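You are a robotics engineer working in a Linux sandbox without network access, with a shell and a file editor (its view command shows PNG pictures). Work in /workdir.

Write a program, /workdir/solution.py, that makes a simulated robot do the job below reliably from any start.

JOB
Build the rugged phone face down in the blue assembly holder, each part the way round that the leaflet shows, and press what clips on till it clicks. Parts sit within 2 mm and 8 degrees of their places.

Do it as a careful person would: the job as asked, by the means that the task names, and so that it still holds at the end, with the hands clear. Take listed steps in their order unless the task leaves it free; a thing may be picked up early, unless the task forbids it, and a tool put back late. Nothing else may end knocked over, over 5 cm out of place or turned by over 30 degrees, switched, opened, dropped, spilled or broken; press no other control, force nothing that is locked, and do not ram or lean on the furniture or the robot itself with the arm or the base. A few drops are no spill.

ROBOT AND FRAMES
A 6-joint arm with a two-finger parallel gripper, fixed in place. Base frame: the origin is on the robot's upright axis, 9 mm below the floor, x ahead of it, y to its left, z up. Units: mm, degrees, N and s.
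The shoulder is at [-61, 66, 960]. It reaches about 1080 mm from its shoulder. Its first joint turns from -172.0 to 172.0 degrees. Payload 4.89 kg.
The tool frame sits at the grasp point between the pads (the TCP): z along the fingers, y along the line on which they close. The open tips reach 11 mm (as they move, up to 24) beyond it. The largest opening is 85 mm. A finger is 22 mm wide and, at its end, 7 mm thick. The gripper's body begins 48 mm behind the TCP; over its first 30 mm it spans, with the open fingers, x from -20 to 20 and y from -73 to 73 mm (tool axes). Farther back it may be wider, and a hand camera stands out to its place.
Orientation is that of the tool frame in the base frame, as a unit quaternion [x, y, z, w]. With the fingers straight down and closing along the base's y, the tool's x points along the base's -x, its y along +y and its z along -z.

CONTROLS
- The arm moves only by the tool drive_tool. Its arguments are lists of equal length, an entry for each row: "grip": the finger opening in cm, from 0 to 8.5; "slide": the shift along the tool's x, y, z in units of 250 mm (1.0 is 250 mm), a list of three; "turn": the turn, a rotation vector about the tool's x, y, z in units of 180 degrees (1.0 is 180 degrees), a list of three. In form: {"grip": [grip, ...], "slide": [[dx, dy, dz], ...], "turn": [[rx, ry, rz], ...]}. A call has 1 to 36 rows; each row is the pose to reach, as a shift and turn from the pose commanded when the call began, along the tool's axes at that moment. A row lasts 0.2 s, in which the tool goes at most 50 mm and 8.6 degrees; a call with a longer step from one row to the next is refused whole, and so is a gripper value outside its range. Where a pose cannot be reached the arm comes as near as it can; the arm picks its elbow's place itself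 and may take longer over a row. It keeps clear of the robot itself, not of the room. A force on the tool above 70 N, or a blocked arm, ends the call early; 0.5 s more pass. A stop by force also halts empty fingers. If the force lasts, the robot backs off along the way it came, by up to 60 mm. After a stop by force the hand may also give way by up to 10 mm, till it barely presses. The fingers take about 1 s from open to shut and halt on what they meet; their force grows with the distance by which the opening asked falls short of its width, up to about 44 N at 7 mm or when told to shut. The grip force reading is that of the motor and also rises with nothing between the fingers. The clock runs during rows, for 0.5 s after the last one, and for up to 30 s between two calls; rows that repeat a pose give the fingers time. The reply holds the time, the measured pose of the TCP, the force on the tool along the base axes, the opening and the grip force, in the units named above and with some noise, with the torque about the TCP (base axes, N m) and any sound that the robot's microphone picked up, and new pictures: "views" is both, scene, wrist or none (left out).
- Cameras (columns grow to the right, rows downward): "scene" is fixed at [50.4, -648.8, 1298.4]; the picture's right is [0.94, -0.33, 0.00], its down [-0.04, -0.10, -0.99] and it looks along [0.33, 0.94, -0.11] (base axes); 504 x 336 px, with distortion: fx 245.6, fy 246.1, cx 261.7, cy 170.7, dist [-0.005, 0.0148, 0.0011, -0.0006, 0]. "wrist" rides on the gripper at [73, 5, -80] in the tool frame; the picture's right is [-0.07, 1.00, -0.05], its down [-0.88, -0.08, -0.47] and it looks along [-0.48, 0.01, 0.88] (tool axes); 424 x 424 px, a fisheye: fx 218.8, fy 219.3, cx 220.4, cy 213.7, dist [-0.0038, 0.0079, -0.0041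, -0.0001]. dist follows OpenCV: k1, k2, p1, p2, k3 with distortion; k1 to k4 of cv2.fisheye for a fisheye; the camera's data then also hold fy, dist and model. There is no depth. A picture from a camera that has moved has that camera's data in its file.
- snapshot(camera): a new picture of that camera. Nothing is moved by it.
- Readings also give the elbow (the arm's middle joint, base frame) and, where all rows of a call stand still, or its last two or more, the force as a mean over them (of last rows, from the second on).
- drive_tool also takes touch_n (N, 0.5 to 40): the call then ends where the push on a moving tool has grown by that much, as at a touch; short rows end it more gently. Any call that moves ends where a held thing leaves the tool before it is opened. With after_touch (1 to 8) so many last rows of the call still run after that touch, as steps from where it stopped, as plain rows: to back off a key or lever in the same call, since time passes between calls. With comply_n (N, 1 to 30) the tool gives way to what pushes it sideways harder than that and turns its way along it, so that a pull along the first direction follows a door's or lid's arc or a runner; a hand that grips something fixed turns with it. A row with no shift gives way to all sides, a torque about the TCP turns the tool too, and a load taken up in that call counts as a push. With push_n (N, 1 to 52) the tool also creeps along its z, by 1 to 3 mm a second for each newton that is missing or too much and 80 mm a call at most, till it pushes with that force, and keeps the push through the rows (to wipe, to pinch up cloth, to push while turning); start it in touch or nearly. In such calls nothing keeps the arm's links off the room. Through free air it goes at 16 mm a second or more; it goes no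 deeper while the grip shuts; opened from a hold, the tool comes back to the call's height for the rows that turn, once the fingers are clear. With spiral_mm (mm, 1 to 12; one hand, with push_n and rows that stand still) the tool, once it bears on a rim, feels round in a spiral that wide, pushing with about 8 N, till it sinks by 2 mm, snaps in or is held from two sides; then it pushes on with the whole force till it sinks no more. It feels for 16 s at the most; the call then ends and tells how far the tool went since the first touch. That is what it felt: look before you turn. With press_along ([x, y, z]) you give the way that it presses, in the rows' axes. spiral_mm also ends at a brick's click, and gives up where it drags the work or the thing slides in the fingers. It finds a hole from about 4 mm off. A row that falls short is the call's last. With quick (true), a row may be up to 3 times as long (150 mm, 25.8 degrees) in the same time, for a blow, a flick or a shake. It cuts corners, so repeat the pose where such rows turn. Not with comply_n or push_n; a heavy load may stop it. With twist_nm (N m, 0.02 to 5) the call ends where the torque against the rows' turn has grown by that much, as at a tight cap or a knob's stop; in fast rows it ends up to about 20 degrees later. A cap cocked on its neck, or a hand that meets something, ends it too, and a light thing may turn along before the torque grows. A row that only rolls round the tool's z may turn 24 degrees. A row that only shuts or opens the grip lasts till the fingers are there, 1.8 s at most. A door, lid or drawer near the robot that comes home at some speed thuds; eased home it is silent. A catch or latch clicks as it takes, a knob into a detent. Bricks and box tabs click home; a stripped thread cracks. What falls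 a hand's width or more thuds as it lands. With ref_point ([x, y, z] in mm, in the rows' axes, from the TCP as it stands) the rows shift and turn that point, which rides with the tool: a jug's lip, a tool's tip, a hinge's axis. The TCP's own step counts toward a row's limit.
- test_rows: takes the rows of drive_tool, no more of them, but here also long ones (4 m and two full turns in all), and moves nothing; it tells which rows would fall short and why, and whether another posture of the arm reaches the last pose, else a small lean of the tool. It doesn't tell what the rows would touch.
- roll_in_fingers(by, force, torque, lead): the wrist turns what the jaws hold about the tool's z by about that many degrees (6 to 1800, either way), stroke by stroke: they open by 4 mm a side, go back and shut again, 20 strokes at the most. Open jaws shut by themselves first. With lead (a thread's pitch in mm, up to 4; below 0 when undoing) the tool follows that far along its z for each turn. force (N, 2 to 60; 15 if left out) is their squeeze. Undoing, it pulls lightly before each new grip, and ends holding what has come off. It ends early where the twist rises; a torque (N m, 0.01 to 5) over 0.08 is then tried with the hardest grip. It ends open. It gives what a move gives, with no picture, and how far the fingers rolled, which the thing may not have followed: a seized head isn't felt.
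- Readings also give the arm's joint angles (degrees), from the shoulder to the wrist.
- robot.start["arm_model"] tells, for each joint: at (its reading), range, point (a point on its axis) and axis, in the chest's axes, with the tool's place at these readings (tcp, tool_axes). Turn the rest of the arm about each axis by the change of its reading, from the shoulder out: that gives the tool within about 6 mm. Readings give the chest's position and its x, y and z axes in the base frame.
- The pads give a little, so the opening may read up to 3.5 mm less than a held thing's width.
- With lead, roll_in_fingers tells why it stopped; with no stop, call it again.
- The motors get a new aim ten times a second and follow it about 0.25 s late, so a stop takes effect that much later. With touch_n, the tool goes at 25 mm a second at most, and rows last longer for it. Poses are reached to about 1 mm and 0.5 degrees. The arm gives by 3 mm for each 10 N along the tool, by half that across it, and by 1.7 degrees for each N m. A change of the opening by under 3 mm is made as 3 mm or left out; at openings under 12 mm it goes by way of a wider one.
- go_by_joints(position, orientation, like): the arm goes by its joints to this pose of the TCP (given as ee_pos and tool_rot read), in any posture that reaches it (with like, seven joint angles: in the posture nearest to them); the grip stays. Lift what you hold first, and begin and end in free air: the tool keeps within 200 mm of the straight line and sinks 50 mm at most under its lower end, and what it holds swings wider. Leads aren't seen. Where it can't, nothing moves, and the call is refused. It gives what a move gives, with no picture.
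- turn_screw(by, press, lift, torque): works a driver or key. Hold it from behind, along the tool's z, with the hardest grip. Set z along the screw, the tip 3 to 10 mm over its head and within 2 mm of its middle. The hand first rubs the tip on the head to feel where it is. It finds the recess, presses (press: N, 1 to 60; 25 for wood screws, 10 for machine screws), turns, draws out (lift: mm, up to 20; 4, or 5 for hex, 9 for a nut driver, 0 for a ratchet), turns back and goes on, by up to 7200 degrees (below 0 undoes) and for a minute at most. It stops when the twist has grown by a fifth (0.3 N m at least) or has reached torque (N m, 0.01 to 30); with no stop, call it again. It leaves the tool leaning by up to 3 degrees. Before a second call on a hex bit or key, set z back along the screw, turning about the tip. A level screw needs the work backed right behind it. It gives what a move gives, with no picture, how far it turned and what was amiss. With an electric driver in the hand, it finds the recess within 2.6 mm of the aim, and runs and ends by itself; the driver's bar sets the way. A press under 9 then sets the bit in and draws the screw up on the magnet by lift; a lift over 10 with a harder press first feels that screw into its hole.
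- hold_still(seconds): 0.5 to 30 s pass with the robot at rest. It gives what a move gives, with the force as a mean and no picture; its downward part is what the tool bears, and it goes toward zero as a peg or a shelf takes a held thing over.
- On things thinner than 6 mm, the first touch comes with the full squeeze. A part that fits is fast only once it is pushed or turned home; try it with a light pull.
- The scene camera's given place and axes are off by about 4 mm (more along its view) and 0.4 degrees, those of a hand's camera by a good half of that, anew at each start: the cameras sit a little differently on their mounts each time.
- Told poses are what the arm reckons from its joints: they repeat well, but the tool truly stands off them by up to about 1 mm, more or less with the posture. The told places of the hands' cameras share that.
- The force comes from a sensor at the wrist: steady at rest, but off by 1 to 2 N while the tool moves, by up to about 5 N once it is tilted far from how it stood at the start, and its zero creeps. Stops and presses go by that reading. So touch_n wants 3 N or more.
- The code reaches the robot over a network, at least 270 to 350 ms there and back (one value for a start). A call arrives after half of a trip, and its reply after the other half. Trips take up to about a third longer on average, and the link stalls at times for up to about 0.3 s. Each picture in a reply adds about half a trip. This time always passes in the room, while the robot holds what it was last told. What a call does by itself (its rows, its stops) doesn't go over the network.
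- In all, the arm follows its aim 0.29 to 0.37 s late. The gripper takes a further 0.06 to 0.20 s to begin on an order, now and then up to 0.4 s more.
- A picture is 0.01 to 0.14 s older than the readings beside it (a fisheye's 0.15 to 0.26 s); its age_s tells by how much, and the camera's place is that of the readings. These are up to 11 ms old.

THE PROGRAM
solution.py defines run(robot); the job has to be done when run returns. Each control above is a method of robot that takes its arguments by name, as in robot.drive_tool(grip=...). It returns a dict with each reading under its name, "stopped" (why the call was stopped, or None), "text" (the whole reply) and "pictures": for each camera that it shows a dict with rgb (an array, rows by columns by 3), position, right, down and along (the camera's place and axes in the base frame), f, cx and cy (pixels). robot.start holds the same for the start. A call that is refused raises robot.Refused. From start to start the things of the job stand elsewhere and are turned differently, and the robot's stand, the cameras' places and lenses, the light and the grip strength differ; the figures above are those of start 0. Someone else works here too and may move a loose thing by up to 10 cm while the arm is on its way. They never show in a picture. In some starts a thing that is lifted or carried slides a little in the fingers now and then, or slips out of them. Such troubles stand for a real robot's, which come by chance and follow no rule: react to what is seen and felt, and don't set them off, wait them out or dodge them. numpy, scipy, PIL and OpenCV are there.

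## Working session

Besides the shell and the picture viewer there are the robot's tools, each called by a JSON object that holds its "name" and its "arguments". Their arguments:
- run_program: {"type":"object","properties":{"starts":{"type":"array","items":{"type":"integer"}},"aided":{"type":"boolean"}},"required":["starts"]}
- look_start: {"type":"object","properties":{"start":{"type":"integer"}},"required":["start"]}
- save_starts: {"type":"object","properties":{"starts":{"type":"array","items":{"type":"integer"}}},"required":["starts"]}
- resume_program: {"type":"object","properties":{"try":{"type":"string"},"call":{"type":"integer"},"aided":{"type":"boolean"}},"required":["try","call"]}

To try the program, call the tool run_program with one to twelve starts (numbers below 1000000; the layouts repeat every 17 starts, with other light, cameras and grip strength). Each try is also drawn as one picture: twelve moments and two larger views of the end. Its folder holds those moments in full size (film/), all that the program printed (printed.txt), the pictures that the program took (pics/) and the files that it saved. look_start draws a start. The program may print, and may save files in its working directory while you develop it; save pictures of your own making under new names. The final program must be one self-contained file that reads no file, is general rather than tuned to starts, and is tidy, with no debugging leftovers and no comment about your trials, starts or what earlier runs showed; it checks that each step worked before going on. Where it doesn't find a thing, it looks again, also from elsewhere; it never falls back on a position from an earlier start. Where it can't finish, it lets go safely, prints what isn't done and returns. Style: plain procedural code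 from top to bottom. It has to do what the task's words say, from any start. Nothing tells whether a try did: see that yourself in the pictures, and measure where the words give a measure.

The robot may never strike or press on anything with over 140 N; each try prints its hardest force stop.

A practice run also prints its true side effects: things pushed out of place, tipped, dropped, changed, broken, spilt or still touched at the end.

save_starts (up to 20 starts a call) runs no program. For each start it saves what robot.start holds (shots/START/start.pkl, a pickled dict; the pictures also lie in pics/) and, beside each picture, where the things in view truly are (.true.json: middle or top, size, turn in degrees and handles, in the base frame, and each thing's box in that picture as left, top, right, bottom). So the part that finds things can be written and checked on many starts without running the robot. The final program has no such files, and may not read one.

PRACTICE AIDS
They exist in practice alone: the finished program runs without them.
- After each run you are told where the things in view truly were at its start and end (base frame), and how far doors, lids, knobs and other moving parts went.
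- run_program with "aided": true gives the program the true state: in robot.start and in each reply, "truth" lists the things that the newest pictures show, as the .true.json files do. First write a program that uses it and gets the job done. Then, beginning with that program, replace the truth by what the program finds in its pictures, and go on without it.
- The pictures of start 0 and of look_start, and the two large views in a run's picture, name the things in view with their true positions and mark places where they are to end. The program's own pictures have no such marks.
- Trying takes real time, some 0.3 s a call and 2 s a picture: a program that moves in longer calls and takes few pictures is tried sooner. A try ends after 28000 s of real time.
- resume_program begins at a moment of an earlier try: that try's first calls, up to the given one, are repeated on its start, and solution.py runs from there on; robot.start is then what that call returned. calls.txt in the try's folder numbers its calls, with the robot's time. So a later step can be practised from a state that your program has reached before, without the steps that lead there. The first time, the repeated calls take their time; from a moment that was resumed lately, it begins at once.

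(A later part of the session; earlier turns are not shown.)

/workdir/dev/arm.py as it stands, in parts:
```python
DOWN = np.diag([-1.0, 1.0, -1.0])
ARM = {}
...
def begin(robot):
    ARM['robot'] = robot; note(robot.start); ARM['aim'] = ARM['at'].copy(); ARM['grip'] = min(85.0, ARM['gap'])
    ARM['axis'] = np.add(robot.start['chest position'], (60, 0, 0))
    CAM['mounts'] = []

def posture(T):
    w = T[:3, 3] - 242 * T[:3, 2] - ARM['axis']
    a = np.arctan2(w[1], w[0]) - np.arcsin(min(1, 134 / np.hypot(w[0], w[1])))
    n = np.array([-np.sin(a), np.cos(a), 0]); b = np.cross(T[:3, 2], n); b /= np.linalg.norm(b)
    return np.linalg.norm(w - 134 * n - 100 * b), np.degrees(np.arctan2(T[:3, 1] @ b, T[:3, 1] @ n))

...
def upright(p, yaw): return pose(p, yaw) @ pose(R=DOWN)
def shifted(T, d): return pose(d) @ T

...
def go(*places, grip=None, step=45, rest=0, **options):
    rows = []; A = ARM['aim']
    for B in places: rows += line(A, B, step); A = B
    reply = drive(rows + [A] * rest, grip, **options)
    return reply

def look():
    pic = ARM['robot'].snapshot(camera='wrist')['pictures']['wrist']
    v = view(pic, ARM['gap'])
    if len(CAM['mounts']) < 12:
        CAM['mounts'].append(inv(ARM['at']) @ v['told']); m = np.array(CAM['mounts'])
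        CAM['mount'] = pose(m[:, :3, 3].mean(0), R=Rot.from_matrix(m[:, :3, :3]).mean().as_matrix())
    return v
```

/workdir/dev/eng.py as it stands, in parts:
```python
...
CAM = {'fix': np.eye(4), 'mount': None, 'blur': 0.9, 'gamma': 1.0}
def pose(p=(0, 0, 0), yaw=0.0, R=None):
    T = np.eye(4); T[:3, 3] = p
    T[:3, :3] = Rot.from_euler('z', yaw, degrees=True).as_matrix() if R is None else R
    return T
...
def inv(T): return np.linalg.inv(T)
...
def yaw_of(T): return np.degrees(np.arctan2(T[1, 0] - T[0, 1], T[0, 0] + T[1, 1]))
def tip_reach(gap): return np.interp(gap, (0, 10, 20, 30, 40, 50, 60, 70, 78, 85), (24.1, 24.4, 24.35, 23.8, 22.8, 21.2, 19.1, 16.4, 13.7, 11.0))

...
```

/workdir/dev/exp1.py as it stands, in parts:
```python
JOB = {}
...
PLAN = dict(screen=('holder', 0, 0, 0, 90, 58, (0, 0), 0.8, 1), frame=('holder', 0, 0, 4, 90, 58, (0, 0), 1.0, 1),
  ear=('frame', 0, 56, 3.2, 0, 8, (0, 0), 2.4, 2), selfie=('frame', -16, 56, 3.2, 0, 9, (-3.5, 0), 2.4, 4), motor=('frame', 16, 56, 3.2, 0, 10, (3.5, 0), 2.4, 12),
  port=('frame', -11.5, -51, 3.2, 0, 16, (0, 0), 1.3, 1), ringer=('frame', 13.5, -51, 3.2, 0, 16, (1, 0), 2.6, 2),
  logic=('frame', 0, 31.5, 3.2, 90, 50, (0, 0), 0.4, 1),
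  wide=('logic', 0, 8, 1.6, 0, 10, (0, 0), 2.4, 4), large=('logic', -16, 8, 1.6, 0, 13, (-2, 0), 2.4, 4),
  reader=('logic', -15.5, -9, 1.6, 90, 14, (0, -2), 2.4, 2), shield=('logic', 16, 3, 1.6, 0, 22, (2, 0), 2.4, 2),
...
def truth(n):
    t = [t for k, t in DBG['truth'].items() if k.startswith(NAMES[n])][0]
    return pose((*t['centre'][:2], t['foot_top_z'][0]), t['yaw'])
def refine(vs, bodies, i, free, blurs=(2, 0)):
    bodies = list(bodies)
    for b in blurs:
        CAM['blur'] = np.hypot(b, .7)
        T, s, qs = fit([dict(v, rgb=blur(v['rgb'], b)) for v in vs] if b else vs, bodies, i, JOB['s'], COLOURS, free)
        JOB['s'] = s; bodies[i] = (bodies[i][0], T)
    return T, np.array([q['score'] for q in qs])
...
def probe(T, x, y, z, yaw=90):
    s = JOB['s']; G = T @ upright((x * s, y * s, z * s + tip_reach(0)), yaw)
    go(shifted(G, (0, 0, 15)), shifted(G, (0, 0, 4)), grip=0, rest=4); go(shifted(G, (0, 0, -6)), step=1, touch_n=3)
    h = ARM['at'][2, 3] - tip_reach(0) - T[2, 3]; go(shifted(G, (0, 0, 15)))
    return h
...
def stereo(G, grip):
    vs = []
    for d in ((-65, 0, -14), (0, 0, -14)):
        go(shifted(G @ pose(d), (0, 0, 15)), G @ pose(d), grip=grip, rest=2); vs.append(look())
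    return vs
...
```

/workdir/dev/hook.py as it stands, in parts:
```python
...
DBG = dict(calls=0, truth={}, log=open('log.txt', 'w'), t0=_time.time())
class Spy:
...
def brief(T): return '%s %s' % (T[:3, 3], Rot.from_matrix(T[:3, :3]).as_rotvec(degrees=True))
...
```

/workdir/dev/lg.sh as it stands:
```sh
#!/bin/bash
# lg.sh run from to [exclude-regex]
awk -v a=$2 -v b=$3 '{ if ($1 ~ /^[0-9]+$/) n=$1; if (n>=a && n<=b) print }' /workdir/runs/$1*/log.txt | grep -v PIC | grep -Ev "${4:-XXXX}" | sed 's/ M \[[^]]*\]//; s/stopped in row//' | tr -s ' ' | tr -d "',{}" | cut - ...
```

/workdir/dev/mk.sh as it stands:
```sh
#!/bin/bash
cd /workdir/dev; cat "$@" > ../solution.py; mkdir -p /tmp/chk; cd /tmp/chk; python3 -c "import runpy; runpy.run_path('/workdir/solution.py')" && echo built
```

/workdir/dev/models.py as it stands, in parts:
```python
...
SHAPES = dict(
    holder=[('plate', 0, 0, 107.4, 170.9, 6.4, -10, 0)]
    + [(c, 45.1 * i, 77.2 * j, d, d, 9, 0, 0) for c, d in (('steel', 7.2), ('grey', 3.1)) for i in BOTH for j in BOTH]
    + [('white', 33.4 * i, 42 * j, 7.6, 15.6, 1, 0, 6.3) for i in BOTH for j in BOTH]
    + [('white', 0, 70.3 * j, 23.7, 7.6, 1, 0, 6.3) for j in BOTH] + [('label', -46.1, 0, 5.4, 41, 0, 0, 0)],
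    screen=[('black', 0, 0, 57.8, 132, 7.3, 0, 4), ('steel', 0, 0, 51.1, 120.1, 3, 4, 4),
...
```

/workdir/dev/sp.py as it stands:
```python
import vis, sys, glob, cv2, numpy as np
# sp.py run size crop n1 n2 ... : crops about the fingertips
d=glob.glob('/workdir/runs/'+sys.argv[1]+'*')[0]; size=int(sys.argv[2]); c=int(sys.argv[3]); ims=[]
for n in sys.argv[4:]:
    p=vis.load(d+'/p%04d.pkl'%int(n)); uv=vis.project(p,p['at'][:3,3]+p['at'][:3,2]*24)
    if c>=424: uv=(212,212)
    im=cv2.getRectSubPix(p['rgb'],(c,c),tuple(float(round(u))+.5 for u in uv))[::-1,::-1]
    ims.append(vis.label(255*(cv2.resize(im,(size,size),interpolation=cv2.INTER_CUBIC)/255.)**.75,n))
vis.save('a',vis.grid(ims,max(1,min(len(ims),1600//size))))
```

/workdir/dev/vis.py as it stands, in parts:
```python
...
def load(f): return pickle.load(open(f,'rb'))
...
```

```bash
cd /workdir/dev; cat ../runs/012*/printed.txt; python3 -c "
import pickle, numpy as np
np.set_printoptions(precision=2,suppress=True,linewidth=220)
o=pickle.load(open('/workdir/runs/012_start14/out.pk','rb'))
for k,v in o.items():
    v=np.array(v)
    if k.startswith('steps'):
        for a in range(3): print(k, ' '.join('%.1f'%x for x in v[:,3+a]))
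    elif k.startswith('rot'):
        a=6+'xyz'.index(k[-1]); print(k,' '.join('%.1f'%x for x in v[:,a]), v[:,3:6].std(0))
    else:
        e=v[:,3:6]-v[:,:3]; print(k,'mean',e.mean(0),'std',e.std(0),'rot',v[:,6:9].mean(0),v[:,6:9].std(0), np.diff(v[:,9]).mean())
"
```

```text
time_s: 38.2
ee_pos: [600.7, 379.8, 829.0]
tool_rot: [0.001, 1.0, 0.0, 0.001]
wrist_force: [-0.2, 0.8, 0.4]
moment: [-0.11, -0.03, -0.01]
finger_gap: 20.5
grasp_force: 0.1
joint angles: [23.4, 34.0, 0.0, 94.0, 128.1, 90.0, 23.5]
elbow: [276.1, 101.0, 1312.1]
chest position: [-0.1, 0.1, 959.9]
chest axes: [[1.0, 0.0, 0.0], [0.0, 1.0, 0.0], [0.0, 0.0, 1.0]]
joints mean [-0.1   0.11 -0.08] std [0.3  0.26 0.2 ] rot [ 0.04 -0.11 -0.11] [0.05 0.03 0.  ] 3.127272727272728
down mean [ 0.02  0.17 -0.11] std [0.23 0.25 0.22] rot [ 0.   -0.11 -0.11] [0. 0. 0.] 3.127272727272728
stepsJ -0.4 -0.2 -0.2 -0.2 -0.2 -0.2 1.0 1.0 1.0 0.9 0.9 0.9 0.9 0.9 1.0 0.9 1.8 1.8 1.8 1.8
stepsJ -0.1 -0.1 -0.1 -0.2 -0.1 -0.2 -0.3 -0.3 -0.3 -0.3 -0.3 -0.3 -0.3 -0.3 -0.3 -0.3 -0.1 -0.1 -0.1 -0.1
stepsJ 0.0 -0.1 -0.1 -0.1 -0.1 -0.1 0.1 0.2 0.1 0.1 0.1 0.1 0.1 0.1 0.1 0.1 -0.1 0.0 -0.1 -0.1
stepscomply -0.1 -0.1 1.0 0.9 0.9 0.9 0.9 1.7 1.7 1.7 1.7 1.7 2.8 2.8
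stepscomply -0.2 -0.2 -0.1 0.0 0.0 0.0 0.0 -0.4 -0.3 -0.3 -0.4 -0.4 -0.3 -0.3
stepscomply 0.0 0.0 -0.1 0.0 -0.1 -0.1 -0.1 -0.1 0.0 -0.1 -0.1 -0.1 0.0 0.1
stepstouch -0.3 -0.3 1.1 1.1 1.1 1.1 1.1 2.0 2.0 2.0 2.0 2.0 2.8 2.8
stepstouch -0.2 -0.2 0.0 0.0 0.0 0.0 0.0 -0.3 -0.2 -0.2 -0.2 -0.2 -0.5 -0.4
stepstouch 0.0 0.0 0.0 0.1 0.0 0.0 0.0 0.1 0.2 0.2 0.2 0.2 0.1 0.2
stepsquick -0.3 0.7 0.7 0.7 0.7 0.7 0.7 1.8 1.7 1.7 1.7 1.7 2.7 2.7
stepsquick 0.0 -0.1 -0.1 -0.1 -0.1 -0.1 -0.1 -0.3 -0.2 -0.2 -0.2 -0.2 -0.4 -0.4
stepsquick 0.0 0.0 0.0 0.0 0.0 0.0 0.0 -0.1 0.0 0.0 0.0 0.0 -0.1 0.0
stepsroll1 -0.5 -0.4 -0.4 -0.4 -0.4 -0.4 -0.5 0.1 -0.4 -0.4 0.2 -0.1 0.5 0.5 0.5 0.5 0.5 0.5 0.5 0.5
stepsroll1 0.1 0.1 0.1 0.1 0.1 0.1 0.1 -0.1 0.0 0.1 0.0 0.0 0.1 0.1 0.1 0.1 0.1 0.1 0.1 0.1
stepsroll1 0.1 0.1 0.1 0.1 0.0 0.0 0.0 -0.1 -0.1 -0.1 -0.5 -0.5 -0.4 -0.4 -0.4 -0.4 -0.4 -0.4 -0.4 -0.4
stepsroll3 -0.5 -0.5 -0.3 -0.2 -0.3 -0.4 0.0 -0.2 -0.1 -0.1 -0.1 -0.2 -0.3 0.0 -0.1 -0.2 -0.3 0.1 -0.1 -0.1
stepsroll3 0.2 0.2 0.1 0.2 0.2 0.2 -0.1 -0.1 -0.3 -0.3 -0.1 -0.1 -0.1 -0.1 0.0 0.0 0.0 0.0 0.1 0.0
stepsroll3 -0.2 -0.2 -0.3 -0.1 -0.2 -0.3 0.4 0.3 0.1 0.0 0.2 0.0 -0.1 -0.1 0.0 -0.1 -0.1 -0.2 -0.1 -0.3
rotz -0.1 -0.3 0.0 -0.1 -0.3 0.2 0.0 -0.1 -0.3 0.0 -0.1 -0.3 0.1 -0.0 -0.2 0.2 0.0 -0.1 -0.3 0.0 [0.   0.05 0.  ]
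rotx -0.0 0.1 -0.2 -0.0 0.1 0.3 -0.0 0.1 0.3 -0.0 0.1 0.3 0.4 0.0 0.2 0.3 -0.1 0.0 0.2 -0.1 [0.08 0.31 0.05]
steps35 -0.3 -0.3 0.8 0.8 0.8 0.8 1.7 1.7 1.7 1.7 1.7 2.7 2.7 2.7 2.7 3.6 3.6 3.6 3.6 3.6
steps35 0.3 0.3 0.2 0.2 0.2 0.2 -0.3 -0.2 -0.2 -0.2 -0.2 -0.3 -0.2 -0.2 -0.2 0.8 0.8 0.8 0.8 0.8
steps35 0.3 0.3 0.3 0.3 0.3 0.3 0.2 0.3 0.3 0.3 0.3 0.3 0.4 0.4 0.4 0.2 0.3 0.3 0.3 0.3
```

```bash
cd /workdir; dev/lg.sh 009 129 150 stereo; echo; dev/lg.sh 009 206 216 stereo; cd dev; python3 sp.py 009 400 100 128 135 137 152 206 213 215 191
```

```text
129 do 264.4 [643.6 242.6 792.4] F [-0.64 0.4 0.42] gap 14.4 14.7 0.0 
130 do 266.2 [642.9 242.7 780.6] F [-0.4 0.9 0.5] gap 14.4 14.7 0.1 
131 do/settle 267.4 [644.1 242.6 780.7] F [-0.1 1.3 0.3] gap 14.4 14.7 0.0 
132 do/settle 268.5 [643.9 242.7 779.4] F [-0.3 1.0 1.1] gap 14.4 14.7 0.1 
133 do 270.8 [644.0 242.7 779.5] F [-0.34 0.9 1.19] gap 0.0 7.3 46.5 
134 do 272.8 [643.6 242.8 804.6] F [0.3 1.0 0.1] gap 0.0 7.3 47.1 
# held [-0.71 -0.01 0. ] [-0. 0. -1.98] [0.93]
136 do 278.1 [652.7 385.9 788.2] F [-0.19 0.54 -0.16] gap 0.0 7.3 46.7 
# held [0.72 0.04 0. ] [-0. 0. -2.37] [0.41]
# parent [-0.15 -0.32 0. ] [ 0. 0. -0.06] [0.87]
138 do 280.1 [652.7 386.8 782.8] F [0.6 0.4 0.5] gap 0.0 7.3 47.2 
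139 do/settle 281.3 [652.6 385.7 782.0] F [-0.4 0.4 0.1] gap 0.0 7.3 46.7 
140 do/settle 282.4 [652.7 386.9 782.1] F [-0.1 0.7 0.4] gap 0.0 7.3 46.9 
141 do/settle 283.6 [652.4 385.8 783.4] F [0.0 0.6 0.2] gap 0.0 7.3 46.6 
142 do/settle 284.7 [653.5 386.7 782.0] F [-0.4 0.6 0.3] gap 0.0 7.3 47.1 
# hover [-0.41 0.76 3.16] [-0.08 0.02 -0.08]
143 do 286.9 touch_n: 3 [653.5 386.4 780.0] F [-0.5 0.4 0.3] gap 0.0 7.3 46.8 7: TOUCH
# touch [-0.11 0.73 1.16] [-0.08 0.02 -0.08]
144 do 289.4 push_n: 4 [653.5 386.4 780.0] F [-1.38 0.13 4.05] gap 0.0 7.3 46.5 
# push4 [-0.08 0.77 1.16] [ 0. -0.06 -0.08]
145 do 306.6 push_n: 10 spiral_mm: 1.5 [651.8 387.2 778.7] F [1.62 -0.14 8.26] gap 0.0 7.3 47.0 the tool went since the first touch: [-1.6 0.4 -1.3]
# spiral [-0.9 -0.47 -0.14] [ 0.89 -0.31 -2.51]
146 do 309.2 push_n: 1.5 [651.8 387.2 778.8] F [6.47 0.35 2.25] gap 0.0 7.3 46.9 
# push1 [-1.01 -0.43 -0.04] [ 0.97 -0.07 -1.78]
147 do 311.4 [651.6 387.2 779.2] F [-1.59 0.57 1.48] gap 12.4 12.1 0.1 
148 do 312.9 [648.9 387.6 792.7] F [-0.4 0.6 -0.3] gap 12.4 12.1 0.0 

# motor found [485.88 241.42 754.61] [ -0. -0. -153.] [0.94 0.6 ]
207 do 432.7 [482.1 240.5 793.3] F [0.01 0.77 0.86] gap 16.3 16.1 0.1 
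208 do 434.5 [482.5 240.5 782.0] F [0.0 0.9 0.9] gap 16.3 16.1 0.0 
209 do/settle 435.7 [482.2 239.6 781.0] F [0.0 0.9 0.0] gap 16.3 16.1 0.1 
210 do/settle 436.8 [483.1 239.2 781.0] F [-0.4 0.7 0.4] gap 16.3 16.1 0.0 
211 do 438.8 [483.1 239.3 781.2] F [-0.25 0.64 0.45] gap 1.3 9.2 47.0 
212 do 440.8 [483.3 239.4 806.1] F [0.0 0.7 -0.3] gap 1.3 9.2 46.8 
# held [-0.11 0.95 -0. ] [ 0. -0. -0.] [0.86]
214 do 443.2 [560.3 297.0 816.2] F [-0.4 0.7 0.9] gap 1.3 0.0 38.1 6: the held thing left the tool; the commanded pose is now the measured one
```

View /workdir/pics/a.png

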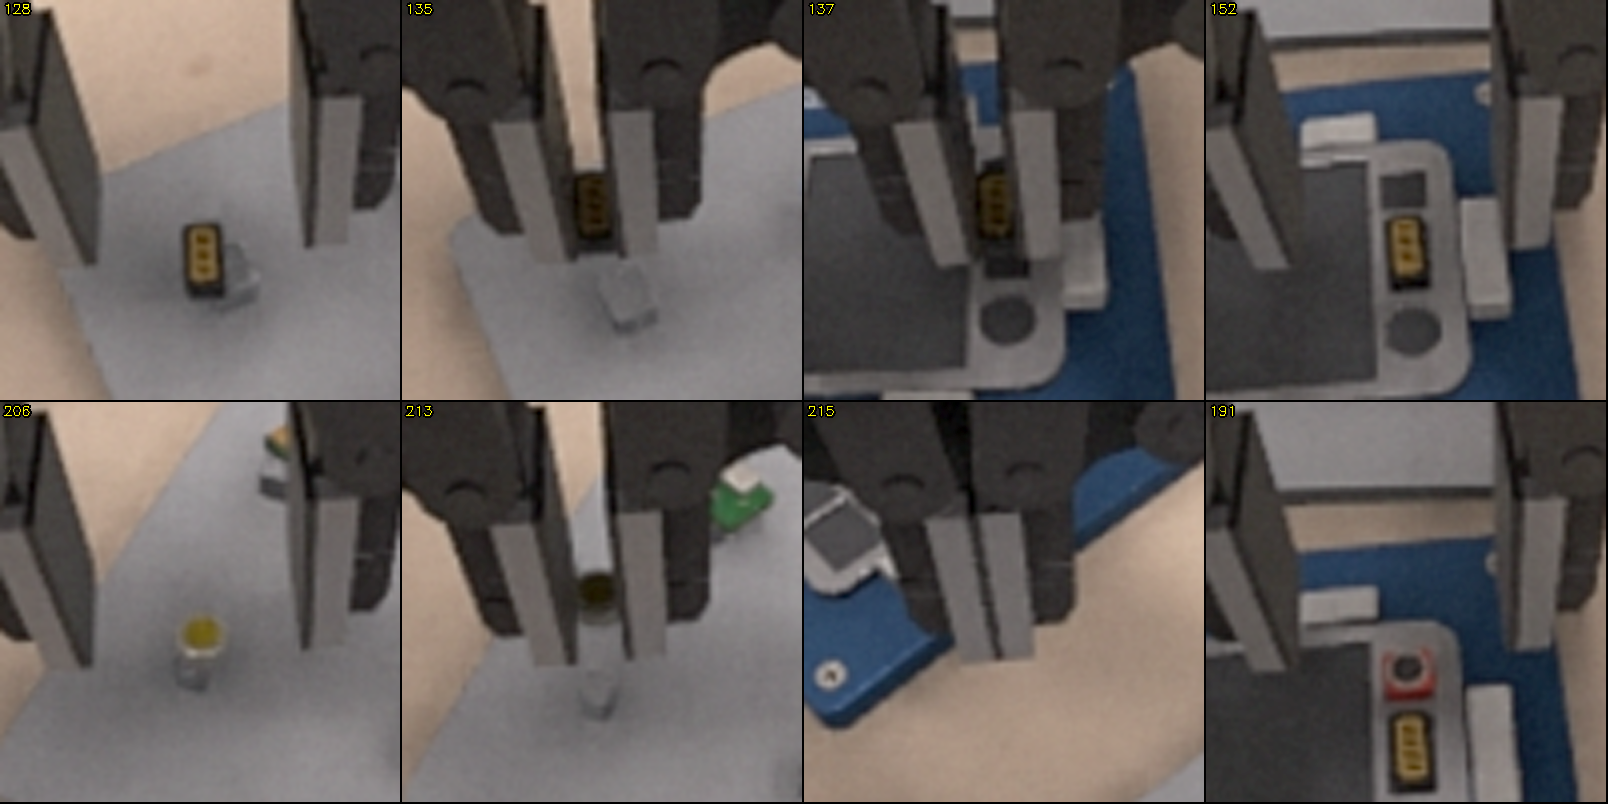

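```bash
cd /workdir/dev; cat > exp2.py <<'E'
def run(robot):
    begin(Spy(robot)); J, C, A, n, tr = _pk.load(open('/workdir/runs/009_start14/state_screen.pk', 'rb')); JOB.update(J); CAM.update(C)
    H = JOB['built']['holder']; s = JOB['s']
    go(shifted(H @ upright((0, 0, 0), 90), (0, 0, 70)), grip=0)
    for q in ((0, 0, 0), (33.4, -42, 6.3), (-33.4, -42, 6.3), (0, -55, 0), (0, 55, 0), (22, 0, 0), (-22, 0, 0), (0, -100, -9)): print('probe', q, round(probe(H, *q), 2))
    top = probe(H, 33.4, -42, 6.3)
    for x, w in ((33.4, 7.05), (0, 69)):
      for d in (0.3, 0.7, 1, 1.4, 1.8, 2.2, 2.6, 3.2, 4):
        G = H @ upright((x * s, -42 * s, top - d + tip_reach(w)), 90)
        go(shifted(G, (0, 0, 8)), grip=w + 7, rest=4); go(G, rest=1); z0 = ARM['at'][2, 3]
        r = go(grip=w - 4, rest=4); print(w, 'depth %.1f' % (H[2, 3] + top - z0 + tip_reach(w)), 'dz %.1f' % (ARM['at'][2, 3] - z0), r['finger_gap'], r['grasp_force'], r['mean force'])
        go(grip=w + 7, rest=2)
    go(shifted(ARM['aim'], (0, 0, 20)))
    for o in (6, 8, 9, 10, 11): print('corner', o, round(probe(H, 33.4, -42 + 7.8 + o / s, 6.3) - top, 2), (inv(H) @ ARM['at'])[1, 3] + (42 - 7.8) * s)
    for p in ((560, 125), (620, 220), (600, 530), (610, 615)):
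        print('board', p, probe(pose((*p, 747), -90), 0, 0, 0) + 747 - H[2, 3])
E
./mk.sh eng.py models.py arm.py hook.py exp1.py exp2.py
```

```text
built
```

{"name": "run_program", "arguments": {"starts": [14], "aided": true}}

```text
start 14: the program ran to its end; ended at 235 s after 128 calls; force stops 0; side effects: none; picture: runs/013_start14/film.png
truly, at the start (base frame, mm): touch screen module middle [524.0, 653.0, 755.0], turned -90.0 degrees; logic board middle [652.0, 656.0, 755.0], turned -87.0 degrees; ringer speaker middle [590.0, 103.0, 757.0], turned 93.0 degrees; green port board middle [541.0, 239.0, 757.0], turned 64.0 degrees; rugged phone battery middle [651.0, 573.0, 756.0], turned -90.0 degrees; metal mid frame middle [524.0, 572.0, 756.0], turned -90.0 degrees; large camera middle [637.0, 99.0, 757.0], turned 67.0 degrees; copper shield can middle [640.0, 147.0, 757.0], turned -91.0 degrees; white card reader middle [587.0, 196.0, 757.0], turned -114.0 degrees; orange link strip middle [652.0, 494.0, 756.0], turned -90.0 degrees; orange back shell middle [525.0, 492.0, 758.0], turned -90.0 degrees; black lens guard middle [535.0, 172.0, 757.0], turned -91.0 degrees; module board middle [562.0, 172.0, 748.0], turned -91.0 degrees; square microscope column middle [570.0, -43.0, 766.0], turned -85.0 degrees; stand parts board middle [628.0, -111.0, 748.0], turned -85.0 degrees; leaflet middle [870.0, 482.0, 876.0], turned -82.0 degrees
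truly, at the end (base frame, mm): touch screen module middle [524.0, 653.0, 755.0], turned -90.0 degrees; logic board middle [652.0, 656.0, 755.0], turned -87.0 degrees; green port board middle [541.0, 239.0, 757.0], turned 64.0 degrees; rugged phone battery middle [651.0, 573.0, 756.0], turned -90.0 degrees; metal mid frame middle [524.0, 572.0, 756.0], turned -90.0 degrees; orange link strip middle [652.0, 494.0, 756.0], turned -90.0 degrees; orange back shell middle [525.0, 492.0, 758.0], turned -90.0 degrees; black lens guard middle [535.0, 172.0, 757.0], turned -91.0 degrees; phone parts board middle [575.0, 572.0, 750.0], turned -90.0 degrees; leaflet middle [870.0, 482.0, 876.0], turned -82.0 degrees; module board middle [562.0, 172.0, 748.0], turned -91.0 degrees
probe (0, 0, 0) 0.16
probe (33.4, -42, 6.3) 5.96
probe (-33.4, -42, 6.3) 6.26
probe (0, -55, 0) 3.36
probe (0, 55, 0) 5.36
probe (22, 0, 0) 0.06
probe (-22, 0, 0) 0.16
probe (0, -100, -9) -9.24
7.05 depth 0.1 dz 0.0 4.0 0.0 [-0.44, 0.41, 0.12]
7.05 depth 1.2 dz 0.9 4.0 0.5 [-0.17, 0.81, 1.13]
7.05 depth 1.4 dz 1.1 4.0 0.1 [-0.15, 0.6, 1.12]
7.05 depth 1.9 dz 1.6 4.0 0.0 [-0.53, 0.91, 2.25]
7.05 depth 2.2 dz 0.2 6.4 43.0 [-0.5, -1.65, 0.61]
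7.05 depth 2.0 dz 0.2 6.4 16.3 [0.2, -0.95, 0.8]
7.05 depth 2.3 dz 0.2 6.8 18.2 [-0.5, -1.66, 0.85]
7.05 depth 3.2 dz 0.2 7.3 23.0 [-0.57, -1.61, 0.74]
7.05 depth 4.0 dz 0.0 7.3 23.5 [0.2, -1.42, 0.63]
69 depth 0.1 dz 0.7 66.0 1.8 [-0.57, -1.46, 1.75]
69 depth 0.8 dz 0.8 66.0 5.7 [-0.17, -1.34, 2.15]
69 depth 0.9 dz 0.7 66.4 17.6 [1.15, -1.86, 1.96]
69 depth 1.6 dz 0.8 67.1 8.6 [-1.17, -1.64, 3.84]
69 depth 3.1 dz 0.6 68.9 18.8 [-0.01, -0.63, 1.28]
69 depth 2.5 dz -1.0 69.3 19.9 [0.21, 0.46, 0.95]
69 depth 3.8 dz 0.4 69.3 18.2 [-0.3, -1.81, 1.63]
69 depth 3.8 dz 0.0 69.3 19.1 [-0.27, -1.26, 1.22]
69 depth 4.9 dz -0.2 69.3 19.0 [-0.45, 0.47, 0.76]
corner 6 0.1 5.372418720218381
corner 8 -0.1 7.519373144958028
corner 9 -0.1 8.10737376331662
corner 10 0.1 9.174450935160227
corner 11 -0.3 10.752131533222329
board (560, 125) -2.941336836781147
board (620, 220) -3.141336836781079
board (600, 530) -3.641336836781079
board (610, 615) -3.3413368367811245
```

```bash
cd /workdir/dev; cat ../runs/013*/printed.txt
```

```text
probe (0, 0, 0) 0.16
probe (33.4, -42, 6.3) 5.96
probe (-33.4, -42, 6.3) 6.26
probe (0, -55, 0) 3.36
probe (0, 55, 0) 5.36
probe (22, 0, 0) 0.06
probe (-22, 0, 0) 0.16
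probe (0, -100, -9) -9.24
7.05 depth 0.1 dz 0.0 4.0 0.0 [-0.44, 0.41, 0.12]
7.05 depth 1.2 dz 0.9 4.0 0.5 [-0.17, 0.81, 1.13]
7.05 depth 1.4 dz 1.1 4.0 0.1 [-0.15, 0.6, 1.12]
7.05 depth 1.9 dz 1.6 4.0 0.0 [-0.53, 0.91, 2.25]
7.05 depth 2.2 dz 0.2 6.4 43.0 [-0.5, -1.65, 0.61]
7.05 depth 2.0 dz 0.2 6.4 16.3 [0.2, -0.95, 0.8]
7.05 depth 2.3 dz 0.2 6.8 18.2 [-0.5, -1.66, 0.85]
7.05 depth 3.2 dz 0.2 7.3 23.0 [-0.57, -1.61, 0.74]
7.05 depth 4.0 dz 0.0 7.3 23.5 [0.2, -1.42, 0.63]
69 depth 0.1 dz 0.7 66.0 1.8 [-0.57, -1.46, 1.75]
69 depth 0.8 dz 0.8 66.0 5.7 [-0.17, -1.34, 2.15]
69 depth 0.9 dz 0.7 66.4 17.6 [1.15, -1.86, 1.96]
69 depth 1.6 dz 0.8 67.1 8.6 [-1.17, -1.64, 3.84]
69 depth 3.1 dz 0.6 68.9 18.8 [-0.01, -0.63, 1.28]
69 depth 2.5 dz -1.0 69.3 19.9 [0.21, 0.46, 0.95]
69 depth 3.8 dz 0.4 69.3 18.2 [-0.3, -1.81, 1.63]
69 depth 3.8 dz 0.0 69.3 19.1 [-0.27, -1.26, 1.22]
69 depth 4.9 dz -0.2 69.3 19.0 [-0.45, 0.47, 0.76]
corner 6 0.1 5.372418720218381
corner 8 -0.1 7.519373144958028
corner 9 -0.1 8.10737376331662
corner 10 0.1 9.174450935160227
corner 11 -0.3 10.752131533222329
board (560, 125) -2.941336836781147
board (620, 220) -3.141336836781079
board (600, 530) -3.641336836781079
board (610, 615) -3.3413368367811245
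```

```bash
cd /workdir/dev; cat > exp2.py <<'E'
def run(robot):
    begin(Spy(robot)); J, C, A, n, tr = _pk.load(open('/workdir/runs/009_start14/state_screen.pk', 'rb')); JOB.update(J); CAM.update(C); DBG['truth'].update(tr)
    H = JOB['built']['holder']; s = JOB['s']
    go(shifted(H @ upright((0, 0, 0), 90), (0, 0, 70)), grip=0)
    for n, pr in (('battery', [(0, 0, 6)]), ('logic', [(0, 0, 3)]), ('link', [(1.5, 0, 5.2)]), ('screen', [(0, 0, 4)]), ('shield', [(0, 0, 5.2)]), ('guard', [(0, 0, 5.2)]), ('large', [(0, 0, 6.3)]), ('port', [(0, 0, 5.8)])):
        parent, x, y, z, yaw, w, off, tip, sym = PLAN[n]; w *= s; P = truth(n)
        if n == 'shield': yaw, w = 90, 14 * s
        G = min((upright((off[0] * (n == 'link'), 0, tip_reach(w)), yaw + f) for f in (0, 180)), key=lambda G: abs(posture(P @ G)[1]))
        go(shifted(ARM['aim'], (0, 0, 25)), shifted(P @ G, (0, 0, 35)))
        P, sc = refine(stereo(P @ G, min(85, w + 25)), [(SHAPES[n], P)], 0, (0, 1, 2, 5)); print(n, brief(P), sc)
        top = probe(P, *pr[0], yaw=yaw_of(G @ pose(R=DOWN))); print('top', round(top, 2), round(top + P[2, 3], 2), pr[0][2] * s)
        for d in (5.5, 4.5, 3.5, 3, 2.6, 2.2, 1.8, 1.4, 1):
            if d > 4 and n not in ('port', 'large', 'logic'): continue
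            K = shifted(P @ G, (0, 0, top - d))
            for _ in range(8):
                go(shifted(K, (0, 0, 8)), grip=w + 6, rest=4 * (_ == 0)); go(K, rest=1)
                if abs(ARM['at'][2, 3] - K[2, 3]) < .25: break
                ARM['aim'] = shifted(ARM['aim'], .3 * (ARM['at'] - K)[:3, 3])
            z0 = ARM['at'][2, 3]
            r = go(grip=w - 4, rest=4); print(' %.1f depth %.1f' % (w, P[2, 3] + top - z0 + tip_reach(w)), 'dz %.1f' % (ARM['at'][2, 3] - z0), r['finger_gap'], r['grasp_force'], r['mean force'], DBG['calls'] + 1); look()
            go(grip=w + 6, rest=2)
            if r['finger_gap'] < w - 2: break
    go(shifted(ARM['aim'], (0, 0, 40)))
E
./mk.sh eng.py models.py arm.py hook.py exp1.py exp2.py
```

```text
built
```

{"name": "run_program", "arguments": {"starts": [14], "aided": true}}

```text
start 14: the program ran to its end; ended at 461 s after 313 calls; force stops 0; side effects: none; picture: runs/014_start14/film.png
truly, at the start (base frame, mm): touch screen module middle [524.0, 653.0, 755.0], turned -90.0 degrees; logic board middle [652.0, 656.0, 755.0], turned -87.0 degrees; ringer speaker middle [590.0, 103.0, 757.0], turned 93.0 degrees; green port board middle [541.0, 239.0, 757.0], turned 64.0 degrees; rugged phone battery middle [651.0, 573.0, 756.0], turned -90.0 degrees; metal mid frame middle [524.0, 572.0, 756.0], turned -90.0 degrees; large camera middle [637.0, 99.0, 757.0], turned 67.0 degrees; copper shield can middle [640.0, 147.0, 757.0], turned -91.0 degrees; white card reader middle [587.0, 196.0, 757.0], turned -114.0 degrees; orange link strip middle [652.0, 494.0, 756.0], turned -90.0 degrees; orange back shell middle [525.0, 492.0, 758.0], turned -90.0 degrees; black lens guard middle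 [535.0, 172.0, 757.0], turned -91.0 degrees; module board middle [562.0, 172.0, 748.0], turned -91.0 degrees; square microscope column middle [570.0, -43.0, 766.0], turned -85.0 degrees; stand parts board middle [628.0, -111.0, 748.0], turned -85.0 degrees; leaflet middle [870.0, 482.0, 876.0], turned -82.0 degrees
truly, at the end (base frame, mm): touch screen module middle [524.0, 651.0, 755.0], turned -89.0 degrees; logic board middle [652.0, 656.0, 755.0], turned -87.0 degrees; red selfie camera middle [590.0, 239.0, 757.0], turned -83.0 degrees; ear speaker middle [644.0, 243.0, 757.0], turned -23.0 degrees; coin motor middle [486.0, 242.0, 757.0], turned 87.0 degrees; ringer speaker middle [590.0, 103.0, 757.0], turned 93.0 degrees; green port board middle [540.0, 239.0, 757.0], turned 63.0 degrees; rugged phone battery middle [650.0, 579.0, 756.0], turned -94.0 degrees; metal mid frame middle [524.0, 572.0, 756.0], turned -90.0 degrees; large camera middle [630.0, 103.0, 753.0], turned 82.0 degrees; blue wide camera middle [641.0, 193.0, 757.0], turned -91.0 degrees; copper shield can middle [641.0, 148.0, 757.0], turned -91.0 degrees; white card reader middle [587.0, 196.0, 757.0], turned -114.0 degrees; orange link strip middle [653.0, 494.0, 756.0], turned -89.0 degrees; orange back shell middle [525.0, 492.0, 758.0], turned -90.0 degrees; black lens guard middle [538.0, 172.0, 757.0], turned -91.0 degrees
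epth 3.5 dz 0.3 42.5 17.7 [-0.35, 0.94, 0.47] 13
 42.7 depth 2.9 dz 0.2 42.5 17.5 [0.18, 0.76, 0.17] 20
 42.7 depth 2.5 dz 0.1 42.5 18.1 [-0.34, 0.72, 0.74] 27
 42.7 depth 2.3 dz 0.1 42.5 17.0 [-0.14, 0.31, 0.26] 32
 42.7 depth 2.0 dz 0.8 39.2 0.1 [-0.47, -0.12, 1.51] 41
logic [651.83 655.49 752.4 ] [  0.    0.  -87.3] [0.83 0.71]
top 12.5 764.9 2.7820546949713765
 46.4 depth 4.4 dz 0.0 42.9 0.1 [-0.63, 0.92, 0.63] 68
link [651.4  493.69 752.06] [  0.     0.   -89.63] [0.89 0.82]
top -0.36 751.7 4.822228137950386
 7.5 depth 3.5 dz 0.2 7.3 18.2 [0.02, 1.32, 0.48] 85
 7.5 depth 3.0 dz 0.1 7.3 18.1 [0.25, 0.48, 0.3] 92
 7.5 depth 2.7 dz 0.1 7.3 18.7 [-0.07, 1.04, 0.37] 97
 7.5 depth 2.1 dz 0.0 7.3 18.6 [0.12, 0.71, 0.55] 104
 7.5 depth 2.0 dz 0.2 7.3 18.4 [-0.36, 0.67, 0.54] 111
 7.5 depth 1.3 dz 0.2 7.3 18.6 [-0.32, 0.81, 0.54] 116
 7.5 depth 1.1 dz 0.0 7.3 18.4 [-0.53, 0.47, 0.12] 125
screen [523.58 652.01 752.79] [  0.     0.   -89.54] [0.94 0.92]
top 3.41 756.2 3.709406259961835
 53.8 depth 3.6 dz 0.4 53.7 17.9 [0.04, 0.44, 0.95] 138
 53.8 depth 3.2 dz 0.0 53.7 17.5 [-0.05, 0.74, 0.55] 153
 53.8 depth 2.8 dz 0.1 53.7 17.8 [-0.44, 0.74, 0.84] 158
 53.8 depth 2.3 dz 0.2 49.9 0.1 [-0.57, 1.11, 1.02] 163
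shield [639.87 146.64 751.38] [ -0.    -0.   -91.14] [0.88 0.64]
top 7.22 758.6 4.822228137950386
 13.0 depth 3.5 dz 0.1 12.8 16.7 [-0.24, 0.78, 0.76] 180
 13.0 depth 2.8 dz 0.0 12.8 17.8 [0.15, 0.83, 0.24] 189
 13.0 depth 2.5 dz 0.0 12.8 17.7 [-0.06, 1.22, 0.82] 194
 13.0 depth 2.4 dz 2.0 9.2 0.3 [-0.85, 0.38, 3.83] 199
guard [534.68 171.89 753.88] [ -0.    -0.   -91.16] [0.77 0.96]
top 4.62 758.5 4.822228137950386
 17.6 depth 3.6 dz 0.1 17.6 17.6 [-0.02, 0.52, 0.64] 216
 17.6 depth 2.9 dz 0.2 17.6 17.7 [-0.35, 0.32, 0.7] 221
 17.6 depth 2.4 dz 2.2 12.1 0.7 [-2.3, 1.15, 5.3] 232
large [636.41  98.84 754.26] [ 0.    0.   66.48] [0.88 0.87]
top 5.34 759.6 5.84231485943989
 12.1 depth 5.6 dz 0.1 12.1 20.7 [-0.31, 0.61, 0.87] 245
 12.1 depth 4.6 dz 0.1 12.1 20.1 [-0.64, 0.28, 0.72] 250
 12.1 depth 4.2 dz 0.0 12.1 19.8 [0.14, 0.55, 0.36] 269
 12.1 depth 3.2 dz 0.1 12.1 19.5 [-0.04, 0.45, 1.34] 274
 12.1 depth 2.7 dz 0.0 12.1 19.4 [-0.2, 0.8, 0.43] 279
 12.1 depth 2.4 dz 2.0 6.8 0.4 [-0.1, 0.75, 2.1] 286
port [540.52 238.47 753.87] [ 0.    0.   63.39] [0.88 0.89]
top 5.43 759.3 5.378639076944661
 14.8 depth 5.3 dz -0.1 14.7 17.8 [-0.57, 0.94, 1.26] 299
 14.8 depth 4.4 dz 0.0 14.7 17.8 [-0.06, 0.94, 0.51] 304
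 14.8 depth 3.7 dz 1.5 11.2 0.0 [-0.51, 0.61, 3.04] 311
```

```bash
cd /workdir/dev; cat ../runs/014*/printed.txt
```

```text
battery [650.83 572.69 752.57] [  0.     0.   -89.49] [0.66 0.75]
top 5.33 757.9 5.564109389942753
 42.7 depth 3.5 dz 0.3 42.5 17.7 [-0.35, 0.94, 0.47] 13
 42.7 depth 2.9 dz 0.2 42.5 17.5 [0.18, 0.76, 0.17] 20
 42.7 depth 2.5 dz 0.1 42.5 18.1 [-0.34, 0.72, 0.74] 27
 42.7 depth 2.3 dz 0.1 42.5 17.0 [-0.14, 0.31, 0.26] 32
 42.7 depth 2.0 dz 0.8 39.2 0.1 [-0.47, -0.12, 1.51] 41
logic [651.83 655.49 752.4 ] [  0.    0.  -87.3] [0.83 0.71]
top 12.5 764.9 2.7820546949713765
 46.4 depth 4.4 dz 0.0 42.9 0.1 [-0.63, 0.92, 0.63] 68
link [651.4  493.69 752.06] [  0.     0.   -89.63] [0.89 0.82]
top -0.36 751.7 4.822228137950386
 7.5 depth 3.5 dz 0.2 7.3 18.2 [0.02, 1.32, 0.48] 85
 7.5 depth 3.0 dz 0.1 7.3 18.1 [0.25, 0.48, 0.3] 92
 7.5 depth 2.7 dz 0.1 7.3 18.7 [-0.07, 1.04, 0.37] 97
 7.5 depth 2.1 dz 0.0 7.3 18.6 [0.12, 0.71, 0.55] 104
 7.5 depth 2.0 dz 0.2 7.3 18.4 [-0.36, 0.67, 0.54] 111
 7.5 depth 1.3 dz 0.2 7.3 18.6 [-0.32, 0.81, 0.54] 116
 7.5 depth 1.1 dz 0.0 7.3 18.4 [-0.53, 0.47, 0.12] 125
screen [523.58 652.01 752.79] [  0.     0.   -89.54] [0.94 0.92]
top 3.41 756.2 3.709406259961835
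 53.8 depth 3.6 dz 0.4 53.7 17.9 [0.04, 0.44, 0.95] 138
 53.8 depth 3.2 dz 0.0 53.7 17.5 [-0.05, 0.74, 0.55] 153
 53.8 depth 2.8 dz 0.1 53.7 17.8 [-0.44, 0.74, 0.84] 158
 53.8 depth 2.3 dz 0.2 49.9 0.1 [-0.57, 1.11, 1.02] 163
shield [639.87 146.64 751.38] [ -0.    -0.   -91.14] [0.88 0.64]
top 7.22 758.6 4.822228137950386
 13.0 depth 3.5 dz 0.1 12.8 16.7 [-0.24, 0.78, 0.76] 180
 13.0 depth 2.8 dz 0.0 12.8 17.8 [0.15, 0.83, 0.24] 189
 13.0 depth 2.5 dz 0.0 12.8 17.7 [-0.06, 1.22, 0.82] 194
 13.0 depth 2.4 dz 2.0 9.2 0.3 [-0.85, 0.38, 3.83] 199
guard [534.68 171.89 753.88] [ -0.    -0.   -91.16] [0.77 0.96]
top 4.62 758.5 4.822228137950386
 17.6 depth 3.6 dz 0.1 17.6 17.6 [-0.02, 0.52, 0.64] 216
 17.6 depth 2.9 dz 0.2 17.6 17.7 [-0.35, 0.32, 0.7] 221
 17.6 depth 2.4 dz 2.2 12.1 0.7 [-2.3, 1.15, 5.3] 232
large [636.41  98.84 754.26] [ 0.    0.   66.48] [0.88 0.87]
top 5.34 759.6 5.84231485943989
 12.1 depth 5.6 dz 0.1 12.1 20.7 [-0.31, 0.61, 0.87] 245
 12.1 depth 4.6 dz 0.1 12.1 20.1 [-0.64, 0.28, 0.72] 250
 12.1 depth 4.2 dz 0.0 12.1 19.8 [0.14, 0.55, 0.36] 269
 12.1 depth 3.2 dz 0.1 12.1 19.5 [-0.04, 0.45, 1.34] 274
 12.1 depth 2.7 dz 0.0 12.1 19.4 [-0.2, 0.8, 0.43] 279
 12.1 depth 2.4 dz 2.0 6.8 0.4 [-0.1, 0.75, 2.1] 286
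port [540.52 238.47 753.87] [ 0.    0.   63.39] [0.88 0.89]
top 5.43 759.3 5.378639076944661
 14.8 depth 5.3 dz -0.1 14.7 17.8 [-0.57, 0.94, 1.26] 299
 14.8 depth 4.4 dz 0.0 14.7 17.8 [-0.06, 0.94, 0.51] 304
 14.8 depth 3.7 dz 1.5 11.2 0.0 [-0.51, 0.61, 3.04] 311
```

```bash
cd /workdir; dev/lg.sh 014 43 52; dev/lg.sh 014 73 85; cd dev; python3 sp.py 014 530 200 45 47 68 72 74 125
```

```text
43 65.1 [651.6 656.3 809.8] F [0.0 0.6 0.6] gap 48.7 49.3 0.1 
44 stereo 66.5 [706.6 658.1 804.1] F [-0.3 1.0 0.2] gap 71.4 71.3 0.0 out of reach approached as far as the arm can: row 2 (row 2: joint 3 at its end (1 is at the shoulder); short by 10.0 mm and 0.0 degrees)
46 stereo 69.0 [642.4 655.2 804.9] F [-0.27 0.97 0.24] gap 71.4 71.3 0.0 
48 probe 71.9 [641.8 654.1 799.1] F [0.52 0.73 0.33] gap 0.0 0.0 35.3 
49 probe 74.8 touch_n: 3 [642.1 654.1 789.0] F [-0.1 0.3 0.7] gap 0.0 0.0 35.4 
50 probe 75.9 [641.9 654.1 810.0] F [-0.7 0.9 0.4] gap 0.0 0.0 35.5 
51 77.9 [641.9 654.3 804.6] F [0.08 0.9 0.02] gap 52.4 52.8 0.1 
52 79.2 [641.7 654.1 796.7] F [0.0 0.3 0.9] gap 52.4 52.8 0.0 
73 stereo 107.6 [651.0 492.5 792.4] F [0.03 0.35 0.25] gap 32.5 32.8 0.1 
75 probe 110.4 [650.9 492.5 785.9] F [-0.3 0.88 0.31] gap 0.0 0.0 37.5 
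76 probe 113.4 touch_n: 3 [651.0 492.3 775.8] F [-0.1 0.2 0.6] gap 0.0 0.0 37.8 
77 probe 114.5 [650.7 492.2 796.5] F [-0.5 0.8 0.5] gap 0.0 0.0 37.4 
78 116.4 [651.0 492.4 781.0] F [0.16 0.86 0.45] gap 13.5 14.1 0.1 
79 117.8 [651.1 492.4 772.9] F [0.2 1.0 0.5] gap 13.5 14.1 0.1 
80 118.9 [651.0 492.2 781.1] F [0.3 0.4 0.2] gap 13.5 14.1 0.1 
81 120.3 [651.1 492.5 772.8] F [0.3 0.6 0.5] gap 13.5 14.1 0.1 
82 121.4 [651.0 492.2 781.2] F [-0.2 0.9 0.2] gap 13.5 14.1 0.2 
83 122.8 [650.9 491.2 772.5] F [0.0 1.2 0.9] gap 13.5 14.1 0.1 
84 125.5 [651.0 491.2 772.7] F [0.02 1.32 0.48] gap 3.5 7.3 18.2 
```

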